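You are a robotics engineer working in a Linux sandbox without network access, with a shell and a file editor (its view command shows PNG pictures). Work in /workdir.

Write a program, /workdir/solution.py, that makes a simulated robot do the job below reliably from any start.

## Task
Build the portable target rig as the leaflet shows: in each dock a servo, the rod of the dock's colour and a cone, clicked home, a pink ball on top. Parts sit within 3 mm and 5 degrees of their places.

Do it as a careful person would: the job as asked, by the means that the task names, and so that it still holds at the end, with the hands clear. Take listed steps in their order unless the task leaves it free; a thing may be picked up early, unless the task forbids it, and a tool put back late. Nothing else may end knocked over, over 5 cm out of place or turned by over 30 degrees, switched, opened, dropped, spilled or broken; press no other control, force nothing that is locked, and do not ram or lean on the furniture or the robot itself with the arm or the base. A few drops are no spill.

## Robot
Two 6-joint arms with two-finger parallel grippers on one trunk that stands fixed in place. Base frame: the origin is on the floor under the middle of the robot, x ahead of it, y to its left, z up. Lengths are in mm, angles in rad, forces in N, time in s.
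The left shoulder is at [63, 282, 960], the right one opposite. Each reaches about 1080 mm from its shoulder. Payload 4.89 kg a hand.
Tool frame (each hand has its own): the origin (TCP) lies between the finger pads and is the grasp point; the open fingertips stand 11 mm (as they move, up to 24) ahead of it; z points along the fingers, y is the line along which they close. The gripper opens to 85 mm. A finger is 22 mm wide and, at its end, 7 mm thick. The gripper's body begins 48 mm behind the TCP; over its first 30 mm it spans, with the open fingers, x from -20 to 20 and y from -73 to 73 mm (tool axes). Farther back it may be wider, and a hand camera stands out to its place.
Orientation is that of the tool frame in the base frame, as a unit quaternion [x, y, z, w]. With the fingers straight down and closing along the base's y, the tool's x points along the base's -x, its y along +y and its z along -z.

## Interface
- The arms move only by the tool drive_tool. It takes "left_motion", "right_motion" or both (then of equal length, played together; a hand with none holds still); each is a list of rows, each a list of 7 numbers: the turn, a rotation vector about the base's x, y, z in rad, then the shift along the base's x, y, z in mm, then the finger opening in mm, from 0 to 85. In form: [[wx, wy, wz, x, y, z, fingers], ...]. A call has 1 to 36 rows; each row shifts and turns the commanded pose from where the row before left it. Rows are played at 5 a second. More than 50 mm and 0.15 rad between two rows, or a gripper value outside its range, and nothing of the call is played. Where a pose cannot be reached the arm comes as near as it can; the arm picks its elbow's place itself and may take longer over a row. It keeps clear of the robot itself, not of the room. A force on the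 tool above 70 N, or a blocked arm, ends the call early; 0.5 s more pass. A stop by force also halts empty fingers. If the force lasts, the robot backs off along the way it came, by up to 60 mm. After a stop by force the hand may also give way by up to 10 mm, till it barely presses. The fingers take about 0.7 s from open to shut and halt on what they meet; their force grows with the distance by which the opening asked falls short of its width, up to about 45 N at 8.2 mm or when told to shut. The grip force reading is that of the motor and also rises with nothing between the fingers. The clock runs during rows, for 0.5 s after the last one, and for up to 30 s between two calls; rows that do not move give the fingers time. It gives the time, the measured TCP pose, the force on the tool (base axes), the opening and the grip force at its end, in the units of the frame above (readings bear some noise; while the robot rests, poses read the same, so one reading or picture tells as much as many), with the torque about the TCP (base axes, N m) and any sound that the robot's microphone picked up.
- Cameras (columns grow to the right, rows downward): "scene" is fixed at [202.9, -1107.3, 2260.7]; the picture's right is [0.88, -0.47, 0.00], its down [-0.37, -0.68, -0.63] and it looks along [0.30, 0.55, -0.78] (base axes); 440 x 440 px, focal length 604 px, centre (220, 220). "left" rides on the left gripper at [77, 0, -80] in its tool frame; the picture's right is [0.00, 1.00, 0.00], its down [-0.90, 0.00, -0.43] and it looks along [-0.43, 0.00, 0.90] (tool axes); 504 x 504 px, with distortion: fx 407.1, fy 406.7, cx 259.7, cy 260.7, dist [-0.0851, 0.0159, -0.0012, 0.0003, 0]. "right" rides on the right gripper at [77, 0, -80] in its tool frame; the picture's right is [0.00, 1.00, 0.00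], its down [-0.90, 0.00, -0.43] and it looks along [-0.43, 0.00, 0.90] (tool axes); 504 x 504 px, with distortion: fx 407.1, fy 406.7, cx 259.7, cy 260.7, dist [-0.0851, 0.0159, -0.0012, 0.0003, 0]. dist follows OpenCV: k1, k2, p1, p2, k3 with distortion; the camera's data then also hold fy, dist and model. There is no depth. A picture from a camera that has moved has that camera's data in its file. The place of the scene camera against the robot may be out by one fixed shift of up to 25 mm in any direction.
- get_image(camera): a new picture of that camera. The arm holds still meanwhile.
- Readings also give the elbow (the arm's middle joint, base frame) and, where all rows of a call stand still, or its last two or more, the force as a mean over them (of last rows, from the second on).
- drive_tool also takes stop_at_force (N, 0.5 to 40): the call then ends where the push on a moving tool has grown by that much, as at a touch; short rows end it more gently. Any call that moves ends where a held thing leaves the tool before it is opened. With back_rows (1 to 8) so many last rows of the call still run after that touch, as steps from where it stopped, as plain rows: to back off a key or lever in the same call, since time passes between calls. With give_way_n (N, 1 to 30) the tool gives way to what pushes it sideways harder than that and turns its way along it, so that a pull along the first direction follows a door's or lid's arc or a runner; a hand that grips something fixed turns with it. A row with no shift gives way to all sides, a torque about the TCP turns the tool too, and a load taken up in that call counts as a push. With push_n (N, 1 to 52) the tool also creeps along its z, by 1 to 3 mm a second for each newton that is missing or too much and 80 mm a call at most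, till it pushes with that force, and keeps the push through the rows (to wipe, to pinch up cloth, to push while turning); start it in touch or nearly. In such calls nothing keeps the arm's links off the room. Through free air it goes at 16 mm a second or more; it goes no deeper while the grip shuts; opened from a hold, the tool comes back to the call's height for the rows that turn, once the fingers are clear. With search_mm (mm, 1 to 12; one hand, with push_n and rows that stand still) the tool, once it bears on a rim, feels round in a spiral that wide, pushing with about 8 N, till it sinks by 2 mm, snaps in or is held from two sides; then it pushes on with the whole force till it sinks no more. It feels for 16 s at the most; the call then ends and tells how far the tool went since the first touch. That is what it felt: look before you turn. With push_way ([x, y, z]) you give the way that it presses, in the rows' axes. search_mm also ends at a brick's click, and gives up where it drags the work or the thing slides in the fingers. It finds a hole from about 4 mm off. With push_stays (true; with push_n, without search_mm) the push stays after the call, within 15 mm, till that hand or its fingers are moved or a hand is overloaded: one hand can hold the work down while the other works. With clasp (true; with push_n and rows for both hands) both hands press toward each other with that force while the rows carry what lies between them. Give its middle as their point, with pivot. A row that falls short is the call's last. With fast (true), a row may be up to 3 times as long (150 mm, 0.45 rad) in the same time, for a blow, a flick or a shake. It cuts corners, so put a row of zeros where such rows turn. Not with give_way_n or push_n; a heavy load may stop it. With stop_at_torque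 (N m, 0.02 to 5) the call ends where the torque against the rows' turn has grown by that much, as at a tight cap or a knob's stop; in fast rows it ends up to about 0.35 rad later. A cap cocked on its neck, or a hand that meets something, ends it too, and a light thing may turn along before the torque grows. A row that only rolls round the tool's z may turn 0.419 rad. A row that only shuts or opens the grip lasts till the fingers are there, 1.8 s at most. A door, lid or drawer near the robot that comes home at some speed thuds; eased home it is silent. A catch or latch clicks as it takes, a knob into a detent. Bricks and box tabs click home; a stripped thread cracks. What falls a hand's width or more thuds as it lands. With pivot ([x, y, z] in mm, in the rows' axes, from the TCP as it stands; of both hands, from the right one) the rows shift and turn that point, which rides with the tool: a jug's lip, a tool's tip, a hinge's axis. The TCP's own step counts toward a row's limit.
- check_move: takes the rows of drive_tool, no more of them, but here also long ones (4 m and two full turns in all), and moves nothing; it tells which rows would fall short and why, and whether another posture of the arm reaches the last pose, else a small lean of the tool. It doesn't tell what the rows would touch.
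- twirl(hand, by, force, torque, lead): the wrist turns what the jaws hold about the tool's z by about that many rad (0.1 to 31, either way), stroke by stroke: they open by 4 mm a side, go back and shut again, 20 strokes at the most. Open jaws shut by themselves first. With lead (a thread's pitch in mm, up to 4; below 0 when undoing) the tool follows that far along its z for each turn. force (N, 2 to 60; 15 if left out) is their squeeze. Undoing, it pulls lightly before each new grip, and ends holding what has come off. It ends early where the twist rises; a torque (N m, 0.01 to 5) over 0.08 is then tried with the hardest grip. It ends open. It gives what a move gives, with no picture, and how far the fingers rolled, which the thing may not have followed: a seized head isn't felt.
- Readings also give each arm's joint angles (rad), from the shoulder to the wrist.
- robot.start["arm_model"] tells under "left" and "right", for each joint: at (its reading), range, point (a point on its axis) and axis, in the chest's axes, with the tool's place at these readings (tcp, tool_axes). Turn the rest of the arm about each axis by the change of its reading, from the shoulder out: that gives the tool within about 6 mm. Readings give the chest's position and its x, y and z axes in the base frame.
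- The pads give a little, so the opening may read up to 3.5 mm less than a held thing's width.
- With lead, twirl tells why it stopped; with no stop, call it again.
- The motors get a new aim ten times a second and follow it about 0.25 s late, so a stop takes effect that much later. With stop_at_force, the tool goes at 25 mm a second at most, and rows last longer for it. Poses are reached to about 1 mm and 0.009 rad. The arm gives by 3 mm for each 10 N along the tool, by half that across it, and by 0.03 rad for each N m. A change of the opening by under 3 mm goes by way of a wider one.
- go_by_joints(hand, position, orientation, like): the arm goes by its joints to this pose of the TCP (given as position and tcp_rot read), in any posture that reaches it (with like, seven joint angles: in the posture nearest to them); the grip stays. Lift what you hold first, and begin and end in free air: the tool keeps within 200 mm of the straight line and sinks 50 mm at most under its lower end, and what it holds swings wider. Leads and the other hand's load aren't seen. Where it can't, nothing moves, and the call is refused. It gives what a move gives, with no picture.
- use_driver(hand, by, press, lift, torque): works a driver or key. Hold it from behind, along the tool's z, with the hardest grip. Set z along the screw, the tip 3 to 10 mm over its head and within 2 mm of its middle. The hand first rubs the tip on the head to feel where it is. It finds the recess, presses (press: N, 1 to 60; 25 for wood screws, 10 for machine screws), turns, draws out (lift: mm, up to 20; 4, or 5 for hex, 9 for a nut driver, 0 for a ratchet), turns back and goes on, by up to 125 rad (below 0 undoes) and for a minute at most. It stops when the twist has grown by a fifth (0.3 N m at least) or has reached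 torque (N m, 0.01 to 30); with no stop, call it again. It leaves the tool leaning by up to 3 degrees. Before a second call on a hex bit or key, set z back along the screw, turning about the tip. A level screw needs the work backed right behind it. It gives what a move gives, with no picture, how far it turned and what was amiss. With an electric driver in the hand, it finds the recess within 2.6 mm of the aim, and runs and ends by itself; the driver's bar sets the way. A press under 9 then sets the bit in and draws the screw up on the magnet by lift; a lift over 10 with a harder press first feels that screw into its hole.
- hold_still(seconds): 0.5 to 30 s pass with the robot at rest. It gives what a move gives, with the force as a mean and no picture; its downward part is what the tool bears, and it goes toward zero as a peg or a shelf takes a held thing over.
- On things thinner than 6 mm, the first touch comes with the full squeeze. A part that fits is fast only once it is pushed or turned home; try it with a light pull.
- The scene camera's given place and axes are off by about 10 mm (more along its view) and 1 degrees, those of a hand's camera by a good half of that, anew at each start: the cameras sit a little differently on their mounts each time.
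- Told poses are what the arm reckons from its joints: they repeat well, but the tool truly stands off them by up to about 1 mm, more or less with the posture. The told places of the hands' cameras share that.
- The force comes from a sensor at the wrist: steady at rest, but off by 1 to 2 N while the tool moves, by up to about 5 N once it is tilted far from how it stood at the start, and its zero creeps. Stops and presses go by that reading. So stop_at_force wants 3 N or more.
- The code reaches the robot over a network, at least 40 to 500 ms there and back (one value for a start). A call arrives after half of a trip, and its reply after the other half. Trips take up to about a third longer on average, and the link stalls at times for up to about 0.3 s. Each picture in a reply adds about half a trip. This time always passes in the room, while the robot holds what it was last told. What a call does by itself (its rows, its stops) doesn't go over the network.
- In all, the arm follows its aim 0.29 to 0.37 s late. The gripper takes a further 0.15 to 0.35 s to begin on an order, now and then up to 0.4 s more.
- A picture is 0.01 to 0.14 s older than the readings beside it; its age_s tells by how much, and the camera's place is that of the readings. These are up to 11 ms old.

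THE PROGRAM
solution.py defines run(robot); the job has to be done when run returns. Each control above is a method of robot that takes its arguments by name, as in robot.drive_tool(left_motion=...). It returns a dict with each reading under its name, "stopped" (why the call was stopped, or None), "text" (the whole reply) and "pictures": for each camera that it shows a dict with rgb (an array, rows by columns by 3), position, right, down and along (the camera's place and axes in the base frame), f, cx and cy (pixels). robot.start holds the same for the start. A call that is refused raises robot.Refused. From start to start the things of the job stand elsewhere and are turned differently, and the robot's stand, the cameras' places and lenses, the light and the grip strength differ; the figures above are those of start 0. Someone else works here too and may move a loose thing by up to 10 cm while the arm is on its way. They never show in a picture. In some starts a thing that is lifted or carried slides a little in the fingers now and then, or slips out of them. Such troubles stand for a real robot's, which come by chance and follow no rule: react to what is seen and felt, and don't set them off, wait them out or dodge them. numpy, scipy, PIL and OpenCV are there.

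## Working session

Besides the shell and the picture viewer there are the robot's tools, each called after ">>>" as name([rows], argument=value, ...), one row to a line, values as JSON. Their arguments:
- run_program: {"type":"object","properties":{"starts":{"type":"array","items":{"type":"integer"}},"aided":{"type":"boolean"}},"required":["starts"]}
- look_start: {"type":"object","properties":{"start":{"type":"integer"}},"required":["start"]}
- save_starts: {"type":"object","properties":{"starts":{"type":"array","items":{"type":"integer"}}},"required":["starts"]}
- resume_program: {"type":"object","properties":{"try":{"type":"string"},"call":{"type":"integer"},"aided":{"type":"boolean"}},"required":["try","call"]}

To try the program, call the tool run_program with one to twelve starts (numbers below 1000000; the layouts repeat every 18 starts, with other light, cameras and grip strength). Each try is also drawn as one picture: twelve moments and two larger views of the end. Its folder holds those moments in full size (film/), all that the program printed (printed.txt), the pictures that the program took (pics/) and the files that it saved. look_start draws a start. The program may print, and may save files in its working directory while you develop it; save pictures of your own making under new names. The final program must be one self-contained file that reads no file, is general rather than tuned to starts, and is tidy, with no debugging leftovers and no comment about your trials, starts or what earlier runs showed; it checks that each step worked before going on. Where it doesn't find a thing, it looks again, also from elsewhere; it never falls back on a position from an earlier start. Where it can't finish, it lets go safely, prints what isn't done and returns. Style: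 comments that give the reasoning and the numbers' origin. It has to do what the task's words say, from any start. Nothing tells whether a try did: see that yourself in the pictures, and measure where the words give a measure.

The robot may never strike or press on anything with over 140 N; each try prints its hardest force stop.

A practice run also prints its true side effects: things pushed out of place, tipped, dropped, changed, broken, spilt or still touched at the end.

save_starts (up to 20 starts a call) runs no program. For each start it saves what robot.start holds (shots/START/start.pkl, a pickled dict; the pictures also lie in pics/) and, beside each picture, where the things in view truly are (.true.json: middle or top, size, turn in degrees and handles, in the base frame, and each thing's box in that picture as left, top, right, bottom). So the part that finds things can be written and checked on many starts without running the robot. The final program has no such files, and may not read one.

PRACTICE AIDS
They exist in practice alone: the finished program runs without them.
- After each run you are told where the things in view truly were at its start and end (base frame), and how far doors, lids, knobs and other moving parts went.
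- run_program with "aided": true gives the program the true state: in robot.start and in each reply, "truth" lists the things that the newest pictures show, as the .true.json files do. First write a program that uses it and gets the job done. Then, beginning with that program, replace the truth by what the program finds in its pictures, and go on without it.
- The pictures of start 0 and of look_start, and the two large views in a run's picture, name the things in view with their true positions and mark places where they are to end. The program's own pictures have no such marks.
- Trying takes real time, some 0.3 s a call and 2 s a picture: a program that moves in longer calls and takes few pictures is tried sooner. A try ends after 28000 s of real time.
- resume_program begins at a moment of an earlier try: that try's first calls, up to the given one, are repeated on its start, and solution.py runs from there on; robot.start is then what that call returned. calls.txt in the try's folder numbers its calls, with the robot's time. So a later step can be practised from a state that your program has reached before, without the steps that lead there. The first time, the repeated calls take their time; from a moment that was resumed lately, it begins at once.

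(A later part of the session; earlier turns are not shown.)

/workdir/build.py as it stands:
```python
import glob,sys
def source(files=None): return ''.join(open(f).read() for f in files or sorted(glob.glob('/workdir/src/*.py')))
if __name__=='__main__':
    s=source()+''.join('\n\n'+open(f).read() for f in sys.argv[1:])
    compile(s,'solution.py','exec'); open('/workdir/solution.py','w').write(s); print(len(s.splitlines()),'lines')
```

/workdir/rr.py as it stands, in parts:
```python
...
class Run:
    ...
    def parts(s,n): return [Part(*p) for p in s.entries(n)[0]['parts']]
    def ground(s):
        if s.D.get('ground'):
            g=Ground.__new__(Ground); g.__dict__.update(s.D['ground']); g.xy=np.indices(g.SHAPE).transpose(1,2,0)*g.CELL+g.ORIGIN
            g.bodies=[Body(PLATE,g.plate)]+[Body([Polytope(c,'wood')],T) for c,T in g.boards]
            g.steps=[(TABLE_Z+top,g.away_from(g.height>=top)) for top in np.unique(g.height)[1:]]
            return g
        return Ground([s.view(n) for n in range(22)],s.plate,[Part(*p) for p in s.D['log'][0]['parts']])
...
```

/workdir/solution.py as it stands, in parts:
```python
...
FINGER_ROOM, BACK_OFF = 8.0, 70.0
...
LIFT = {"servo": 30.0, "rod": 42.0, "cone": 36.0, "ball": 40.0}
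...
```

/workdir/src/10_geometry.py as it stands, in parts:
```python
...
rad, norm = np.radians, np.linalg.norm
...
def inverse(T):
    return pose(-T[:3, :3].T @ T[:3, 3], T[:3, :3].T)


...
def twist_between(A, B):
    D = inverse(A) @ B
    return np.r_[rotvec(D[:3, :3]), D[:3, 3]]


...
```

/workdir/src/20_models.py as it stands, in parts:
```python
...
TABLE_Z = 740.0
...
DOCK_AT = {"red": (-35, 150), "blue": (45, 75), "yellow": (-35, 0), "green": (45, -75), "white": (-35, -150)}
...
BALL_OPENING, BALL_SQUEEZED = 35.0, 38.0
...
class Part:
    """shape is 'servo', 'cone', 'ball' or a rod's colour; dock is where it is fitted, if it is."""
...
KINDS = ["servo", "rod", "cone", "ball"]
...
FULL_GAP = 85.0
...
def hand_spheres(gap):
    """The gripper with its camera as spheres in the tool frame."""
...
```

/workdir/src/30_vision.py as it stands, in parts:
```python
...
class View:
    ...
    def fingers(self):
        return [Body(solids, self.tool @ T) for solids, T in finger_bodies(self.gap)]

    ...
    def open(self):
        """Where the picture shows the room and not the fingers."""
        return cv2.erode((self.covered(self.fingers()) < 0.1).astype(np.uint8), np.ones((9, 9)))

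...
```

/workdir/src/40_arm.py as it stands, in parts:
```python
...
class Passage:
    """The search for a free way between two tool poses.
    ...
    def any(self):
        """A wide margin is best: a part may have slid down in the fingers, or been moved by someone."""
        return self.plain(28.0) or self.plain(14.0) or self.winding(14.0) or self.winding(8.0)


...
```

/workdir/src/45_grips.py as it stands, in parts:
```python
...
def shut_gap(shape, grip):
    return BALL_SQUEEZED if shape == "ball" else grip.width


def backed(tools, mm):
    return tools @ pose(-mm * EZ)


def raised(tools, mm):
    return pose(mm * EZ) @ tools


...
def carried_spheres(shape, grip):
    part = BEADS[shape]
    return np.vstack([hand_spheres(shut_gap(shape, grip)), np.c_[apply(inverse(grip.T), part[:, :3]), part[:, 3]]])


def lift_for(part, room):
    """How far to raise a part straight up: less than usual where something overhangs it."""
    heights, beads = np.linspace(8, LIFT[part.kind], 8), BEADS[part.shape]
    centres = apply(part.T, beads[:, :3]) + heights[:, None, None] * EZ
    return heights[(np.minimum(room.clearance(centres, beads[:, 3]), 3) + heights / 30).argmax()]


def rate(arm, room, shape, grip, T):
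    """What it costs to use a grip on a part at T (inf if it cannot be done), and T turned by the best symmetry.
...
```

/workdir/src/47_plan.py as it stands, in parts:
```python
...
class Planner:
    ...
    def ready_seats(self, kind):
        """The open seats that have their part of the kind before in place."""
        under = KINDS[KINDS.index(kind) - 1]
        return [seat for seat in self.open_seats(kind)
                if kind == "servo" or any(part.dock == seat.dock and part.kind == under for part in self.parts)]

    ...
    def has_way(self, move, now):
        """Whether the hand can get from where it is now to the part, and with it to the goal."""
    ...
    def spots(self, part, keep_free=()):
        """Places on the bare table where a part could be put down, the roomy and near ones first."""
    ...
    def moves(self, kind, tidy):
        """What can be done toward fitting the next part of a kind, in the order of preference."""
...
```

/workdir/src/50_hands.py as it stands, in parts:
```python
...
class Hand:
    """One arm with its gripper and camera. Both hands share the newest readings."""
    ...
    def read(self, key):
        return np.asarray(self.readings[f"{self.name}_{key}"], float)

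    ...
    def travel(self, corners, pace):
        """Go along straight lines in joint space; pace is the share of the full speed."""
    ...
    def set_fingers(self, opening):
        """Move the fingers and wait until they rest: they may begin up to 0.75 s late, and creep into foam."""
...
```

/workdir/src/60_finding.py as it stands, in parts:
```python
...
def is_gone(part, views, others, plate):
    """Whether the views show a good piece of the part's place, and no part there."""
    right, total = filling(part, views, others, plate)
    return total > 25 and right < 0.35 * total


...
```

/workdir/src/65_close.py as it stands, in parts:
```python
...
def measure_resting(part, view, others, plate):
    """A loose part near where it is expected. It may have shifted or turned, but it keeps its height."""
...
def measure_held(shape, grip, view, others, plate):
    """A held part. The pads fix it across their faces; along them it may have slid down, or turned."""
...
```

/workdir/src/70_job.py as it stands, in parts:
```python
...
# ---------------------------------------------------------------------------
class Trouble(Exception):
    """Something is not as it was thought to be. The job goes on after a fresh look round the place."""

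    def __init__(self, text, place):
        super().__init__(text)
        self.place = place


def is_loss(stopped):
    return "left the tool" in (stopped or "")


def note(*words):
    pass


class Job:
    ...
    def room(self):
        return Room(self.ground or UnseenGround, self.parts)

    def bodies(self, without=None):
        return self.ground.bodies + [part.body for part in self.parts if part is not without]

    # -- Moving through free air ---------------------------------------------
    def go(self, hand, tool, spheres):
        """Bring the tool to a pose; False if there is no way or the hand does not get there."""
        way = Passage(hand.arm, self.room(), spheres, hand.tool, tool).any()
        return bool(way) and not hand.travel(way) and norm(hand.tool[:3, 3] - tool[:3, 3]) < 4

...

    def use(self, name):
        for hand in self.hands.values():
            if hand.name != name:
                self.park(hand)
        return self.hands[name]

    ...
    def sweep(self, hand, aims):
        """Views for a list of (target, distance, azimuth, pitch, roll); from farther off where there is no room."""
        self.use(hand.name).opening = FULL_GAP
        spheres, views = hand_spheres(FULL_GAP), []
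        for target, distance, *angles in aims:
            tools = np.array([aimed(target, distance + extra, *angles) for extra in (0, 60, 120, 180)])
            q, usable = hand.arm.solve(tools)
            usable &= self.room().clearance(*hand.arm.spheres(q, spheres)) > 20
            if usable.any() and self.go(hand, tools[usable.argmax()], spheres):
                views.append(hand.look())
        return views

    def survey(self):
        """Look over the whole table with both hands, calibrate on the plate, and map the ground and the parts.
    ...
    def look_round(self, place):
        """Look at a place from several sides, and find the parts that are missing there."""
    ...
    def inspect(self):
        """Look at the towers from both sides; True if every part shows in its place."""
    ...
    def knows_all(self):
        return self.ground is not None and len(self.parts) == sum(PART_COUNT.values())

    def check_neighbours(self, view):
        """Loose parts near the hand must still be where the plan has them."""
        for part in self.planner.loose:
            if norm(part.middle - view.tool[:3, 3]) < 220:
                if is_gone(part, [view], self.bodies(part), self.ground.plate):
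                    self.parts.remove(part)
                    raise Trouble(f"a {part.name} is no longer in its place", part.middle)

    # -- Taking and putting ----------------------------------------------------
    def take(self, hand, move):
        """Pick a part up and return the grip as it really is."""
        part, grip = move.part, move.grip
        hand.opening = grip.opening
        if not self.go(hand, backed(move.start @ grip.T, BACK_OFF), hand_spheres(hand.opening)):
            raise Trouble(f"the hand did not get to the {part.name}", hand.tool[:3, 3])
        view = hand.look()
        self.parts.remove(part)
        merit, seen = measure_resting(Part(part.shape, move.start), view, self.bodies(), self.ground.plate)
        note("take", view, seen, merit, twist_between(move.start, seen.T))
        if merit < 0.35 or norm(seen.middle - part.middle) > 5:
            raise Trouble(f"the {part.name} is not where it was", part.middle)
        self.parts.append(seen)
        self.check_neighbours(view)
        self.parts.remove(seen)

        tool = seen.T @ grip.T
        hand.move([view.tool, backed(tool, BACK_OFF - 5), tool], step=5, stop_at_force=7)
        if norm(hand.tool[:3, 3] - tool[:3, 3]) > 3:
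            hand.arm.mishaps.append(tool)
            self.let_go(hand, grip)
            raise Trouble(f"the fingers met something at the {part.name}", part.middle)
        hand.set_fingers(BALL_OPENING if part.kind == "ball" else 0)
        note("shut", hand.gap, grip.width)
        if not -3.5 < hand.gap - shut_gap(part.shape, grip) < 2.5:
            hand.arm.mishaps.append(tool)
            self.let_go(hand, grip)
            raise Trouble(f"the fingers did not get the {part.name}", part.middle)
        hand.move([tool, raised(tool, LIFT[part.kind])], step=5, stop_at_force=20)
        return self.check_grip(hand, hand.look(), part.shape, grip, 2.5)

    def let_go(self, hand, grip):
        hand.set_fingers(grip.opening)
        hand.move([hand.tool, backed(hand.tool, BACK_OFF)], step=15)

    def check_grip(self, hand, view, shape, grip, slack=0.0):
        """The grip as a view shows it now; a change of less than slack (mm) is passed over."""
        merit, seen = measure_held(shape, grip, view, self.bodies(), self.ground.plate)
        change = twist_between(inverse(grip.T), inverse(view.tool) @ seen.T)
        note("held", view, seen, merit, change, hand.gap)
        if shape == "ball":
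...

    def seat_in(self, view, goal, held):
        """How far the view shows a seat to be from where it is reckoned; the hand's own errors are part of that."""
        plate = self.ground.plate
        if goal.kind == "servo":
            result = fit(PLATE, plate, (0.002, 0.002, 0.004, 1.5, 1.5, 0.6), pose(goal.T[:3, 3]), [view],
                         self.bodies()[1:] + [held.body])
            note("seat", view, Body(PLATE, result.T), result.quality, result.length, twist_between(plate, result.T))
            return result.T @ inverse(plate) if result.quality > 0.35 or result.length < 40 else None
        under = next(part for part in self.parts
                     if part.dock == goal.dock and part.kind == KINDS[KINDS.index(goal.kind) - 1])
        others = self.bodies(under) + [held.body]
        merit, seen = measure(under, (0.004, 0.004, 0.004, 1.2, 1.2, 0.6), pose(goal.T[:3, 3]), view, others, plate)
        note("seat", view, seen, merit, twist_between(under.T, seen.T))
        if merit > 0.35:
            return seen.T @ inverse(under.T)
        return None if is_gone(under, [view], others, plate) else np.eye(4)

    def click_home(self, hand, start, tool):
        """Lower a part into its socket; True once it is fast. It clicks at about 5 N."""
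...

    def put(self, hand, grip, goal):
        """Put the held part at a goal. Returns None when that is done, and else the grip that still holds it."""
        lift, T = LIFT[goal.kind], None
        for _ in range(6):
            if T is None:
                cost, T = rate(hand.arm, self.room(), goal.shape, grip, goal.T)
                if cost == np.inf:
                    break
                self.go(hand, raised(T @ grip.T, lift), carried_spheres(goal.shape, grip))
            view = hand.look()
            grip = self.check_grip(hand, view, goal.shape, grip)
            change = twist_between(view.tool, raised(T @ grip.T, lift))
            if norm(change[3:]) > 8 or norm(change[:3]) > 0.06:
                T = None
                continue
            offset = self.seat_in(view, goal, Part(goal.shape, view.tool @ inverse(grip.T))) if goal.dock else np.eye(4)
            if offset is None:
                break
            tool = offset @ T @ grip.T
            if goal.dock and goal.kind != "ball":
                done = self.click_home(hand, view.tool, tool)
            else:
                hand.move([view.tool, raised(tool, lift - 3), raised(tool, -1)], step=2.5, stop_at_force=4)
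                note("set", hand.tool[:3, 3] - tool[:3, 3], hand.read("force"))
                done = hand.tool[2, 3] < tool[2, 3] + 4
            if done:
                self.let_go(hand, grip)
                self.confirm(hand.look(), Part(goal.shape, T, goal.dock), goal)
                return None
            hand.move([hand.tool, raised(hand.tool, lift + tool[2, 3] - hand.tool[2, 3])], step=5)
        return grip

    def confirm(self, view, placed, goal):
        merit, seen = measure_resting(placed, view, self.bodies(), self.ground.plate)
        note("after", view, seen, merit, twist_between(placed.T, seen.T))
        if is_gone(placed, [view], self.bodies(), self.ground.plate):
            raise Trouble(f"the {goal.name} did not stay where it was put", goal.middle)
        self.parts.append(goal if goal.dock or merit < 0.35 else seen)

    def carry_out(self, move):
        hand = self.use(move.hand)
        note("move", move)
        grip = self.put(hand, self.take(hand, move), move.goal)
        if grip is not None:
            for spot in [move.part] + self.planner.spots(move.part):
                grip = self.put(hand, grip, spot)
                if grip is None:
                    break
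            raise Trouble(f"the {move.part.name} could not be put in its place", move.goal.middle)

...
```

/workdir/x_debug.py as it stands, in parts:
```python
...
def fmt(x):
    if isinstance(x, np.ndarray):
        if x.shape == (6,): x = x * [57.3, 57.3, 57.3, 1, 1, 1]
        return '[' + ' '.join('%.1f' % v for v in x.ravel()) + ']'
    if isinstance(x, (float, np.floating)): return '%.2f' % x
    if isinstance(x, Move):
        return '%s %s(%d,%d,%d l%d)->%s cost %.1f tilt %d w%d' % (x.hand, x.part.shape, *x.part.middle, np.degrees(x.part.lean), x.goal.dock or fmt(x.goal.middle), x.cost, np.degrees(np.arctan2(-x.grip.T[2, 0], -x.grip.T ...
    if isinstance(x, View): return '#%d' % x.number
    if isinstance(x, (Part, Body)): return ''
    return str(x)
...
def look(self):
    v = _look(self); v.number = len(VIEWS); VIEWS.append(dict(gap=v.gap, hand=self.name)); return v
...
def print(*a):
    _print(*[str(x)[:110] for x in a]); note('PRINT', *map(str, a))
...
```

```bash
cd /workdir && python3 - <<'EOF'
def rep(p,a,b,n=1):
    s=open(p).read(); assert s.count(a)>=1,(p,a); open(p,'w').write(s.replace(a,b))
def between(p,a,b,new):
    s=open(p).read(); i=s.index(a); j=s.index(b,i) if b else len(s); open(p,'w').write(s[:i]+new+s[j:])
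p='src/70_job.py'
between(p,'class Trouble','def is_loss','''class Trouble(Exception):
    """Something is not as it was thought to be. The job goes on after a fresh look at the place, or at everything."""

    def __init__(self, text, place=None):
        super().__init__(text)
        self.place = place


''')
between(p,'    def go(self','    def use(self','''    def go(self, hand, tool, spheres, pace=1.0):
        """Bring the tool to a pose; False if there is no way or the hand does not get there."""
        passage = Passage(hand.arm, self.room(), spheres, hand.tool, tool)
        way = passage.any()
        if not way or hand.travel(way, pace if passage.end_room.min() > 5 else 0.4):
            return False
        return norm(hand.tool[:3, 3] - tool[:3, 3]) < 4

    def reach(self, hand, tool, opening):
        """Go with an empty hand. The fingers need less room when they close on leaving and open on arriving."""
        if hand.opening > opening:
            hand.set_fingers(opening)
        there = self.go(hand, tool, hand_spheres(hand.opening))
        if there and hand.opening < opening:
            hand.set_fingers(opening)
        return there

    def park(self, hand):
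        parked = hand.arm.parked
        if norm(hand.tool[:3, 3] - parked[:3, 3]) > 15 and not self.reach(hand, parked, FULL_GAP):
            hand.move([hand.tool, backed(hand.tool, 50)], stop_at_force=15)
            self.reach(hand, parked, FULL_GAP)

''')
rep(p,'''        self.use(hand.name).opening = FULL_GAP
''','''        self.use(hand.name)
''')
rep(p,'self.go(hand, tools[usable.argmax()], spheres)','self.reach(hand, tools[usable.argmax()], FULL_GAP)')
between(p,'    def take(self','    def seat_in','''    def take(self, hand, move):
        """Pick a part up and return the grip as it really is; None if the part turns out to be fast in its seat."""
        part, grip = move.part, move.grip
        if not self.reach(hand, backed(move.start @ grip.T, BACK_OFF), grip.opening):
            hand.arm.mishaps.append(move.start @ grip.T)
            raise Trouble(f"the hand did not get to the {part.name}", hand.tool[:3, 3])
        view = hand.look()
        self.parts.remove(part)
        merit, seen = measure_resting(Part(part.shape, move.start), view, self.bodies(), self.ground.plate)
        note("take", view, seen, merit, twist_between(move.start, seen.T))
        tool = seen.T @ grip.T

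        def give_up(text):
            hand.arm.mishaps.append(tool)
            self.let_go(hand, grip)
            return Trouble(text, part.middle)

        if merit < 0.35 or norm(seen.middle - part.middle) > 5:
            hand.arm.mishaps.append(move.start @ grip.T)
            raise Trouble(f"the {part.name} is not where it was", part.middle)
        self.check_neighbours(view, seen)
        hand.move([view.tool, backed(tool, BACK_OFF - 5), tool], step=5, stop_at_force=7)
        if norm(hand.tool[:3, 3] - tool[:3, 3]) > 3:
            raise give_up(f"the fingers met something at the {part.name}")
        hand.set_fingers(BALL_OPENING if part.kind == "ball" else 0)
        note("shut", hand.gap, grip.width)
        if not -3.5 < hand.gap - shut_gap(part.shape, grip) < (10 if part.kind == "ball" else 2.5):
            raise give_up(f"the fingers did not get the {part.name}")
        stopped = hand.move([tool, raised(tool, lift_for(seen, self.room()))], step=5, stop_at_force=20)
        if stopped and not is_loss(stopped):
            hand.move([hand.tool, tool], step=5)
            seats = [seat for seat in self.planner.ready_seats(part.kind)
                     if seat.shape == part.shape and norm(seat.middle - seen.middle) < 3]
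            if not seats:
                raise give_up(f"the {part.name} is caught on something")
            self.let_go(hand, grip)
            self.parts += seats
            return None
        held = self.check_grip(hand, hand.look(), part.shape, grip, 2.5)
        if part.kind != "rod" and norm(held.T[:3, 3] - grip.T[:3, 3]) > 10:
            # Little of so short a part is left between the pads. It is still over its place, so it is taken anew.
            hand.move([hand.tool, tool], step=2.5, stop_at_force=4)
            raise give_up(f"the {part.name} has slid in the fingers")
        return held

    def let_go(self, hand, grip):
        hand.set_fingers(grip.opening)
        hand.move([hand.tool, backed(hand.tool, BACK_OFF)], step=15)

    def check_grip(self, hand, view, shape, grip, slack=0.0):
        """The grip as a view shows it now; a change of less than slack (mm) is passed over."""
        lost = hand.gap < 3
        if not lost:
            merit, seen = measure_held(shape, grip, view, self.bodies(), self.ground.plate)
            change = twist_between(inverse(grip.T), inverse(view.tool) @ seen.T)
            note("held", view, seen, merit, change, hand.gap)
            # The fingers do not shut on a ball, so only the picture can tell whether it is still there.
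            lost = shape == "ball" and (is_gone(seen, [view], view.fingers(), self.ground.plate) or norm(change[3:]) > 24)
        if lost:
            hand.set_fingers(grip.opening)
            raise Trouble(f"the {Part(shape, None).name} has slipped from the fingers", hand.tool[:3, 3])
        if merit < 0.3 or max(norm(change[3:]), 60 * norm(change[:3])) < slack:
            return grip
        return grip._replace(T=inverse(seen.T) @ view.tool)

''')
between(p,'    def check_neighbours','    # -- Taking','''    def check_neighbours(self, view, part):
        """The loose parts near one that is to be taken must still be where the plan has them."""
        for other in self.planner.loose:
            if (norm(other.middle - view.tool[:3, 3]) < 220
                    and is_gone(other, [view], self.bodies(other) + [part.body], self.ground.plate)):
                self.parts[self.parts.index(other)] = part
                raise Trouble(f"a {other.name} is no longer in its place", other.middle)

''')
between(p,'    def put(self','    def confirm','''    def put(self, hand, grip, goal):
        """Put the held part at a goal. Returns None when that is done, and else the grip that still holds it."""
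        lift, T = LIFT[goal.kind], None
        for _ in range(4):
            if T is None:
                cost, T = rate(hand.arm, self.room(), goal.shape, grip, goal.T)
                if cost == np.inf:
                    break
                # A ball that fell at speed would roll far.
                if not self.go(hand, raised(T @ grip.T, lift), carried_spheres(goal.shape, grip),
                               0.6 if goal.kind == "ball" else 1.0):
                    return self.check_grip(hand, hand.look(), goal.shape, grip)
            view = hand.look()
            grip = self.check_grip(hand, view, goal.shape, grip)
            change = twist_between(view.tool, raised(T @ grip.T, lift))
            if norm(change[3:]) > 8 or norm(change[:3]) > 0.06:
                T = None
                continue
            offset = self.seat_in(view, goal, Part(goal.shape, view.tool @ inverse(grip.T))) if goal.dock else np.eye(4)
            if offset is None:
                break
            tool = offset @ T @ grip.T
            if goal.dock and goal.kind != "ball":
                done = self.click_home(hand, view.tool, tool)
            else:
                stopped = hand.move([view.tool, raised(tool, lift - 3), raised(tool, -1)], step=2.5, stop_at_force=4)
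                note("set", hand.tool[:3, 3] - tool[:3, 3], hand.read("force"))
                # The bare table may be met early, by a part that has slid down; a cone must be met where it is.
                done = hand.tool[2, 3] < tool[2, 3] + 4 or not (goal.dock or is_loss(stopped))
            if done:
                self.let_go(hand, grip)
                self.confirm(hand.look(), Part(goal.shape, T, goal.dock), goal)
                return None
            hand.move([hand.tool, raised(hand.tool, lift + tool[2, 3] - hand.tool[2, 3])], step=5)
        return grip

''')
between(p,'    def carry_out',None,'''    def put_aside(self, hand, grip, part):
        """Get rid of a held part: where it came from, on a free spot, or as a last resort on whatever is beneath."""
        for spot in [part] + self.planner.spots(Part(part.shape, hand.tool @ inverse(grip.T))):
            grip = self.put(hand, grip, spot)
            if grip is None:
                return
        hand.move([hand.tool, raised(hand.tool, TABLE_Z - hand.tool[2, 3])], step=5, stop_at_force=5)
        self.let_go(hand, grip)

    def carry_out(self, move):
        hand = self.use(move.hand)
        note("move", move)
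        if isinstance(move, Nudge):
            return self.push(hand, move)
        grip = self.take(hand, move)
        grip = grip and self.put(hand, grip, move.goal)
        if grip:
            hand.arm.mishaps.append(move.start @ move.grip.T)
            self.put_aside(hand, grip, move.part)
            raise Trouble(f"the {move.part.name} could not be put in its place")

    def push(self, hand, nudge):
        """Push a part gently with the fingertips, and look where it has got to."""
        before = backed(nudge.start, BACK_OFF)
        hand.arm.mishaps.append(nudge.start)
        if self.reach(hand, before, 0.0):
            if not hand.move([hand.tool, before, nudge.start], step=5, stop_at_force=7):
                hand.move([nudge.start, nudge.end], step=4, stop_at_force=7)
                hand.move([hand.tool, nudge.start], step=10)
            hand.move([hand.tool, before], step=15)
        self.parts.remove(nudge.part)
        self.look_round(nudge.part.middle)

    # -- The whole ---------------------------------------------------------------
    def next_move(self, tidy, in_order):
        """The leaflet's order is all servos, then the rods, the cones and the balls."""
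        planner = self.planner
        for kind in filter(planner.wanted, KINDS):
            for move in planner.moves(kind, tidy):
                if planner.has_way(move, self.hands[move.hand].tool):
                    return move
            if in_order:
                break
        return None

    def build(self):
        """Move after move. A part that cannot be found or fitted holds up the rest for two surveys."""
        tidy, vain_surveys = True, 0
        for _ in range(MOST_STEPS):
            patient = vain_surveys < 2
            move = self.next_move(tidy, patient) if self.knows_all() or (self.ground and not patient) else None
            if move:
                try:
                    self.carry_out(move)
                    tidy = tidy and not (isinstance(move, Move) and move.goal.dock)
                except Trouble as trouble:
                    print(f"{trouble}; looking again")
                    self.survey() if trouble.place is None else self.look_round(trouble.place)
                    tidy, vain_surveys = True, 0
            elif self.knows_all() and not self.planner.loose:
                if self.inspect():
                    return
            elif vain_surveys < 4:
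                known = len(self.parts)
                self.survey()
                vain_surveys = 0 if len(self.parts) > known else vain_surveys + 1
            else:
                return

    def report(self):
        missing = [f"the {kind} in the {dock} dock" for dock in DOCK_AT for kind in KINDS
                   if not any(part.dock == dock and part.kind == kind for part in self.parts)]
        print(f"Not done: {', '.join(missing)}." if missing else "The rig is built.")


def run(robot):
    job = Job(robot)
    job.build()
    for hand in job.hands.values():
        job.park(hand)
    job.report()
''')
rep(p,'class Trouble(','''# Twenty parts, a few that have to be put aside first, and as many steps again for troubles.
MOST_STEPS = 60


class Trouble(''')
rep('x_debug.py',"    if isinstance(x, View)","    if isinstance(x, Nudge): return 'NUDGE %s %s%s by %s cost %.1f' % (x.hand, x.part.shape, fmt(x.part.middle), fmt(x.end[:3, 3] - x.start[:3, 3]), x.cost)\n    if isinstance(x, View)")
EOF
cat > x_drop.py <<'EOF'
# practice only: let go of the carried part at a random point of the way
DROP_P = {'servo': .25, 'rod': .3, 'cone': .25, 'ball': .25}
_rng = {}
_put = Job.put
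def put(self, hand, grip, goal):
    if 'r' not in _rng: _rng['r'] = np.random.default_rng(int(abs(hand.robot.start['pictures']['left']['f']) * 1000) + int(time.time()))
    hand.drop = _rng['r'].random() < DROP_P[goal.kind] and goal.dock
    hand.kind = goal.kind
    try: return _put(self, hand, grip, goal)
    finally: hand.drop = False
Job.put = put
_play2 = Hand.play
def play(self, rows, **o):
    if getattr(self, 'drop', False) and len(rows) > 4 and not o:
        self.drop = False
        k = int(_rng['r'].integers(1, min(len(rows) - 1, 30))); shut = self.opening
        full = [[*map(float, r), float(shut if i < k else min(self.gap + 22, 85))] for i, r in enumerate(rows[:k + 3])]
        self.readings.update(self.robot.drive_tool(**{self.name + '_motion': full}))
        self.opening = min(self.gap + 22, 85); _play2(self, [np.zeros(6)] * 3)
        note('DROP', self.kind, self.tool[:3, 3], k, len(rows))
        self.opening = shut; _play2(self, [np.zeros(6)] * 6)
        return 'the held thing left the tool'
    return _play2(self, rows, **o)
Hand.play = play
EOF
python3 td.py 4 13 && python3 build.py x_debug.py x_drop.py
```

```text
4 n=20 fits=166 29s maxerr [1.1  1.32 2.21] worst [0.65 0.51 0.91 0.57] bestrej [(0.3, 'white'), (0.27, 'white')] leans [('cone', 62)]
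13 n=20 fits=150 27s maxerr [1.11 0.69 2.35] worst [0.7  0.59 0.84 0.81] bestrej [(0.32, 'white'), (0.27, 'white')] leans []
2228 lines
```

>>> run_program(starts=[10,11,12,13])

```text
start 10: the program ran to its end; ended at 1403 s after 647 calls; force stops 0; side effects: none; picture: runs/013_start10/film.png
truly, at the start (base frame, mm): target ball middle [845.0, -622.0, 769.0], turned 104.0 degrees; target ball middle [951.0, -243.0, 769.0], turned 23.0 degrees; target ball middle [783.0, -508.0, 775.0], turned -90.0 degrees; target ball middle [785.0, -284.0, 775.0], turned -10.0 degrees; target ball middle [629.0, -534.0, 769.0], turned -134.0 degrees; target servo middle [742.0, 264.0, 782.0], turned 30.0 degrees; red grip rod middle [902.0, 231.0, 787.0], turned -91.0 degrees; ball cone middle [664.0, -210.0, 769.0], turned -150.0 degrees; target servo middle [802.0, 411.0, 782.0], turned 21.0 degrees; blue grip rod middle [975.0, 334.0, 827.0], turned -91.0 degrees; ball cone middle [914.0, -447.0, 779.0], turned 142.0 degrees; target servo middle [671.0, 134.0, 782.0], turned 148.0 degrees; yellow grip rod middle [904.0, 301.0, 797.0], turned -91.0 degrees; ball cone middle [723.0, -583.0, 769.0], turned 82.0 degrees; target servo middle [675.0, 344.0, 782.0], turned -73.0 degrees; green grip rod middle [972.0, 194.0, 817.0], turned -91.0 degrees
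truly, at the end (base frame, mm): target ball middle [870.0, -145.0, 1028.0], turned -95.0 degrees; target ball middle [790.0, -220.0, 1008.0], turned 66.0 degrees; target ball middle [790.0, -70.0, 988.0], turned -60.0 degrees; target ball middle [790.0, 80.0, 968.0], turned 57.0 degrees; target ball middle [870.0, 5.0, 1048.0], turned -89.0 degrees; target servo middle [790.0, -70.0, 795.0], turned 90.0 degrees; red grip rod middle [790.0, 80.0, 862.0], turned -26.0 degrees; ball cone middle [870.0, -145.0, 979.0], turned -149.0 degrees; target servo middle [870.0, 5.0, 795.0], turned 90.0 degrees; blue grip rod middle [870.0, 5.0, 902.0], turned -106.0 degrees; ball cone middle [790.0, 80.0, 919.0], turned -174.0 degrees; target servo middle [790.0, -220.0, 795.0], turned 90.0 degrees; yellow grip rod middle [790.0, -70.0, 872.0], turned -117.0 degrees; ball cone middle [870.0, 5.0, 999.0], turned 127.0 degrees; target servo middle [870.0, -145.0, 795.0], turned -91.0 degrees; green grip rod middle [870.0, -145.0, 892.0], turned -120.0 degrees
the servo has slipped from the fingers; looking again
the servo has slipped from the fingers; looking again
the servo has slipped from the fingers; looking again
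the servo has slipped from the fingers; looking again
a cone is no longer in its place; looking again
the red rod has slipped from the fingers; looking again
the fingers did not get the red rod; looking again
the red rod is not where it was; looking again
the red rod is not where it was; looking again
the ball has slipped from the fingers; looking again
the ball is not where it was; looking again
the ball has slipped from the fingers; looking again
The rig is built.
cpu 196 views 204 MB 427

start 11: the program ran to its end; ended at 1301 s after 630 calls; force stops 0; side effects: none; picture: runs/013_start11/film.png
truly, at the start (base frame, mm): target ball middle [783.0, -282.0, 775.0], turned -90.0 degrees; target ball middle [783.0, -370.0, 775.0], turned -90.0 degrees; target ball middle [958.0, -175.0, 769.0], turned -64.0 degrees; target ball middle [697.0, -558.0, 769.0], turned -168.0 degrees; target ball middle [651.0, -380.0, 769.0], turned -9.0 degrees; target servo middle [660.0, 203.0, 782.0], turned 33.0 degrees; red grip rod middle [882.0, 274.0, 787.0], turned -60.0 degrees; ball cone middle [966.0, -460.0, 779.0], turned 3.0 degrees; target servo middle [697.0, 409.0, 782.0], turned 22.0 degrees; blue grip rod middle [890.0, 400.0, 827.0], turned -60.0 degrees; ball cone middle [695.0, -127.0, 769.0], turned 63.0 degrees; target servo middle [743.0, 305.0, 782.0], turned -5.0 degrees; yellow grip rod middle [847.0, 335.0, 797.0], turned -60.0 degrees; ball cone middle [849.0, -47.0, 779.0], turned 19.0 degrees; target servo middle [972.0, 141.0, 782.0], turned -68.0 degrees; green grip rod middle [960.0, 279.0, 817.0], turned -60.0 degrees
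truly, at the end (base frame, mm): target ball middle [870.0, -95.0, 1028.0], turned -74.0 degrees; target ball middle [790.0, -170.0, 1008.0], turned -74.0 degrees; target ball middle [790.0, -20.0, 988.0], turned -93.0 degrees; target ball middle [790.0, 130.0, 968.0], turned -107.0 degrees; target ball middle [870.0, 55.0, 1048.0], turned 34.0 degrees; target servo middle [790.0, 130.0, 795.0], turned 90.0 degrees; red grip rod middle [790.0, 130.0, 862.0], turned -33.0 degrees; ball cone middle [790.0, 130.0, 919.0], turned 47.0 degrees; target servo middle [870.0, 55.0, 795.0], turned -90.0 degrees; blue grip rod middle [870.0, 55.0, 902.0], turned -76.0 degrees; ball cone middle [790.0, -170.0, 959.0], turned 148.0 degrees; target servo middle [790.0, -20.0, 795.0], turned -90.0 degrees; yellow grip rod middle [790.0, -20.0, 872.0], turned -77.0 degrees; ball cone middle [870.0, 55.0, 999.0], turned 49.0 degrees; target servo middle [790.0, -170.0, 795.0], turned -90.0 degrees; green grip rod middle [870.0, -95.0, 892.0], turned 93.0 degrees
the servo has slipped from the fingers; looking again
the servo has slipped from the fingers; looking again
the green rod could not be put in its place; looking again
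the fingers did not get the green rod; looking again
the green rod has slipped from the fingers; looking again
the fingers did not get the green rod; looking again
the green rod is not where it was; looking again
the red rod has slipped from the fingers; looking again
the cone is not where it was; looking again
the ball has slipped from the fingers; looking again
the ball has slipped from the fingers; looking again
The rig is built.
cpu 142 views 201 MB 420

start 12: the program ran to its end; ended at 1361 s after 631 calls; force stops 0; side effects: none; picture: runs/013_start12/film.png
truly, at the start (base frame, mm): target ball middle [783.0, -332.0, 775.0], turned -90.0 degrees; target ball middle [783.0, -420.0, 775.0], turned -90.0 degrees; target ball middle [790.0, -625.0, 769.0], turned -97.0 degrees; target ball middle [643.0, -401.0, 769.0], turned 115.0 degrees; target ball middle [664.0, -226.0, 769.0], turned 40.0 degrees; target servo middle [874.0, 399.0, 782.0], turned -130.0 degrees; red grip rod middle [765.0, 214.0, 787.0], turned -88.0 degrees; ball cone middle [833.0, -105.0, 779.0], turned 167.0 degrees; target servo middle [652.0, 166.0, 782.0], turned -124.0 degrees; blue grip rod middle [830.0, 321.0, 827.0], turned -88.0 degrees; ball cone middle [765.0, -184.0, 779.0], turned 74.0 degrees; target servo middle [984.0, 51.0, 782.0], turned -95.0 degrees; yellow grip rod middle [762.0, 284.0, 797.0], turned -88.0 degrees; ball cone middle [1074.0, -369.0, 769.0], turned -95.0 degrees; target servo middle [663.0, 7.0, 782.0], turned 73.0 degrees; green grip rod middle [836.0, 182.0, 817.0], turned -88.0 degrees
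truly, at the end (base frame, mm): target ball middle [870.0, -145.0, 1028.0], turned -61.0 degrees; target ball middle [790.0, -220.0, 1008.0], turned -74.0 degrees; target ball middle [870.0, 5.0, 1048.0], turned -53.0 degrees; target ball middle [790.0, -70.0, 988.0], turned 144.0 degrees; target ball middle [790.0, 80.0, 968.0], turned 70.0 degrees; target servo middle [870.0, -145.0, 795.0], turned -89.0 degrees; red grip rod middle [790.0, 80.0, 862.0], turned -140.0 degrees; ball cone middle [870.0, 5.0, 999.0], turned -178.0 degrees; target servo middle [790.0, -220.0, 795.0], turned -90.0 degrees; blue grip rod middle [870.0, 5.0, 902.0], turned -19.0 degrees; ball cone middle [790.0, 80.0, 919.0], turned 83.0 degrees; target servo middle [790.0, 80.0, 795.0], turned 90.0 degrees; yellow grip rod middle [790.0, -70.0, 872.0], turned -118.0 degrees; ball cone middle [870.0, -145.0, 979.0], turned -79.0 degrees; target servo middle [870.0, 5.0, 795.0], turned 90.0 degrees; green grip rod middle [870.0, -145.0, 892.0], turned -99.0 degrees
the servo has slipped from the fingers; looking again
the fingers met something at the servo; looking again
the servo has slid in the fingers; looking again
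the servo has slipped from the fingers; looking again
the yellow rod has slipped from the fingers; looking again
the blue rod has slipped from the fingers; looking again
the red rod has slipped from the fingers; looking again
the ball has slipped from the fingers; looking again
The rig is built.
cpu 156 views 199 MB 421

start 13: the program ran to its end; ended at 3165 s after 1363 calls; force stops 0; side effects: none; picture: runs/013_start13/film.png
truly, at the start (base frame, mm): target ball middle [999.0, -292.0, 769.0], turned -6.0 degrees; target ball middle [711.0, -667.0, 769.0], turned 157.0 degrees; target ball middle [783.0, -558.0, 775.0], turned -90.0 degrees; target ball middle [640.0, -240.0, 769.0], turned 161.0 degrees; target ball middle [732.0, -334.0, 775.0], turned -52.0 degrees; target servo middle [723.0, 251.0, 782.0], turned -125.0 degrees; red grip rod middle [836.0, 250.0, 787.0], turned -116.0 degrees; ball cone middle [1014.0, -178.0, 769.0], turned -16.0 degrees; target servo middle [651.0, 14.0, 782.0], turned -140.0 degrees; blue grip rod middle [945.0, 313.0, 827.0], turned -116.0 degrees; ball cone middle [914.0, -455.0, 779.0], turned 87.0 degrees; target servo middle [670.0, -89.0, 782.0], turned -6.0 degrees; yellow grip rod middle [867.0, 313.0, 797.0], turned -116.0 degrees; ball cone middle [858.0, -564.0, 779.0], turned -108.0 degrees; target servo middle [652.0, 158.0, 782.0], turned -67.0 degrees; green grip rod middle [883.0, 188.0, 817.0], turned -116.0 degrees
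truly, at the end (base frame, mm): target ball middle [999.0, -292.0, 769.0], turned -6.0 degrees; target ball middle [790.0, -270.0, 1008.0], turned -173.0 degrees; target ball middle [783.0, -558.0, 775.0], turned -90.0 degrees; target ball middle [790.0, -120.0, 988.0], turned 176.0 degrees; target ball middle [732.0, -334.0, 775.0], turned -52.0 degrees; target servo middle [870.0, -45.0, 795.0], turned -90.0 degrees; red grip rod middle [836.0, 250.0, 787.0], turned -116.0 degrees; ball cone middle [1014.0, -178.0, 769.0], turned -16.0 degrees; target servo middle [790.0, -120.0, 795.0], turned -90.0 degrees; blue grip rod middle [1090.0, 98.0, 746.0], turned 16.0 degrees; ball cone middle [790.0, -120.0, 939.0], turned 117.0 degrees; target servo middle [870.0, -195.0, 795.0], turned -90.0 degrees; yellow grip rod middle [790.0, -120.0, 872.0], turned -147.0 degrees; ball cone middle [825.0, -366.0, 758.0], turned -60.0 degrees; target servo middle [790.0, -270.0, 795.0], turned -89.0 degrees; green grip rod middle [834.0, -143.0, 756.0], turned -47.0 degrees
the servo has slipped from the fingers; looking again
the servo has slipped from the fingers; looking again
the servo has slipped from the fingers; looking again
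the servo is not where it was; looking again
the green rod has slipped from the fingers; looking again
the blue rod has slipped from the fingers; looking again
the fingers met something at the green rod; looking again
the fingers did not get the green rod; looking again
the fingers met something at the green rod; looking again
the fingers did not get the green rod; looking again
the cone has slipped from the fingers; looking again
Not done: the servo in the red dock, the rod in the red dock, the cone in the red dock, the ball in the red do
cpu 2539 views 580 MB 422
```

```bash
cd /workdir; ls; wc -l src/*; ls runs | tail -20
```

```text
ba0.py
build.py
cache
cal0.pkl
dev.py
e1.py
e2.py
e3.py
mc.py
me.py
mf.py
mk.sh
mod0.py
mont.py
pics
rr.py
runs
sheet.py
shots
solution.py
src
start0
t.py
t1.py
t2.py
td.py
tp.py
truth.py
v
vm.py
x_ball.py
x_collect.py
x_debug.py
x_drop.py
xlib.py
   167 src/10_geometry.py
   205 src/20_models.py
   269 src/30_vision.py
    90 src/35_plate.py
   127 src/37_ground.py
   233 src/40_arm.py
   150 src/45_grips.py
   191 src/47_plan.py
    78 src/50_hands.py
   203 src/60_finding.py
    51 src/65_close.py
   386 src/70_job.py
  2150 total
008_start15
008_start16
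008_start17
009_start0
010_start0
010_start18
011_start0
011_start1
011_start2
011_start3
012_start4
012_start5
012_start6
012_start7
012_start8
012_start9
013_start10
013_start11
013_start12
013_start13
```

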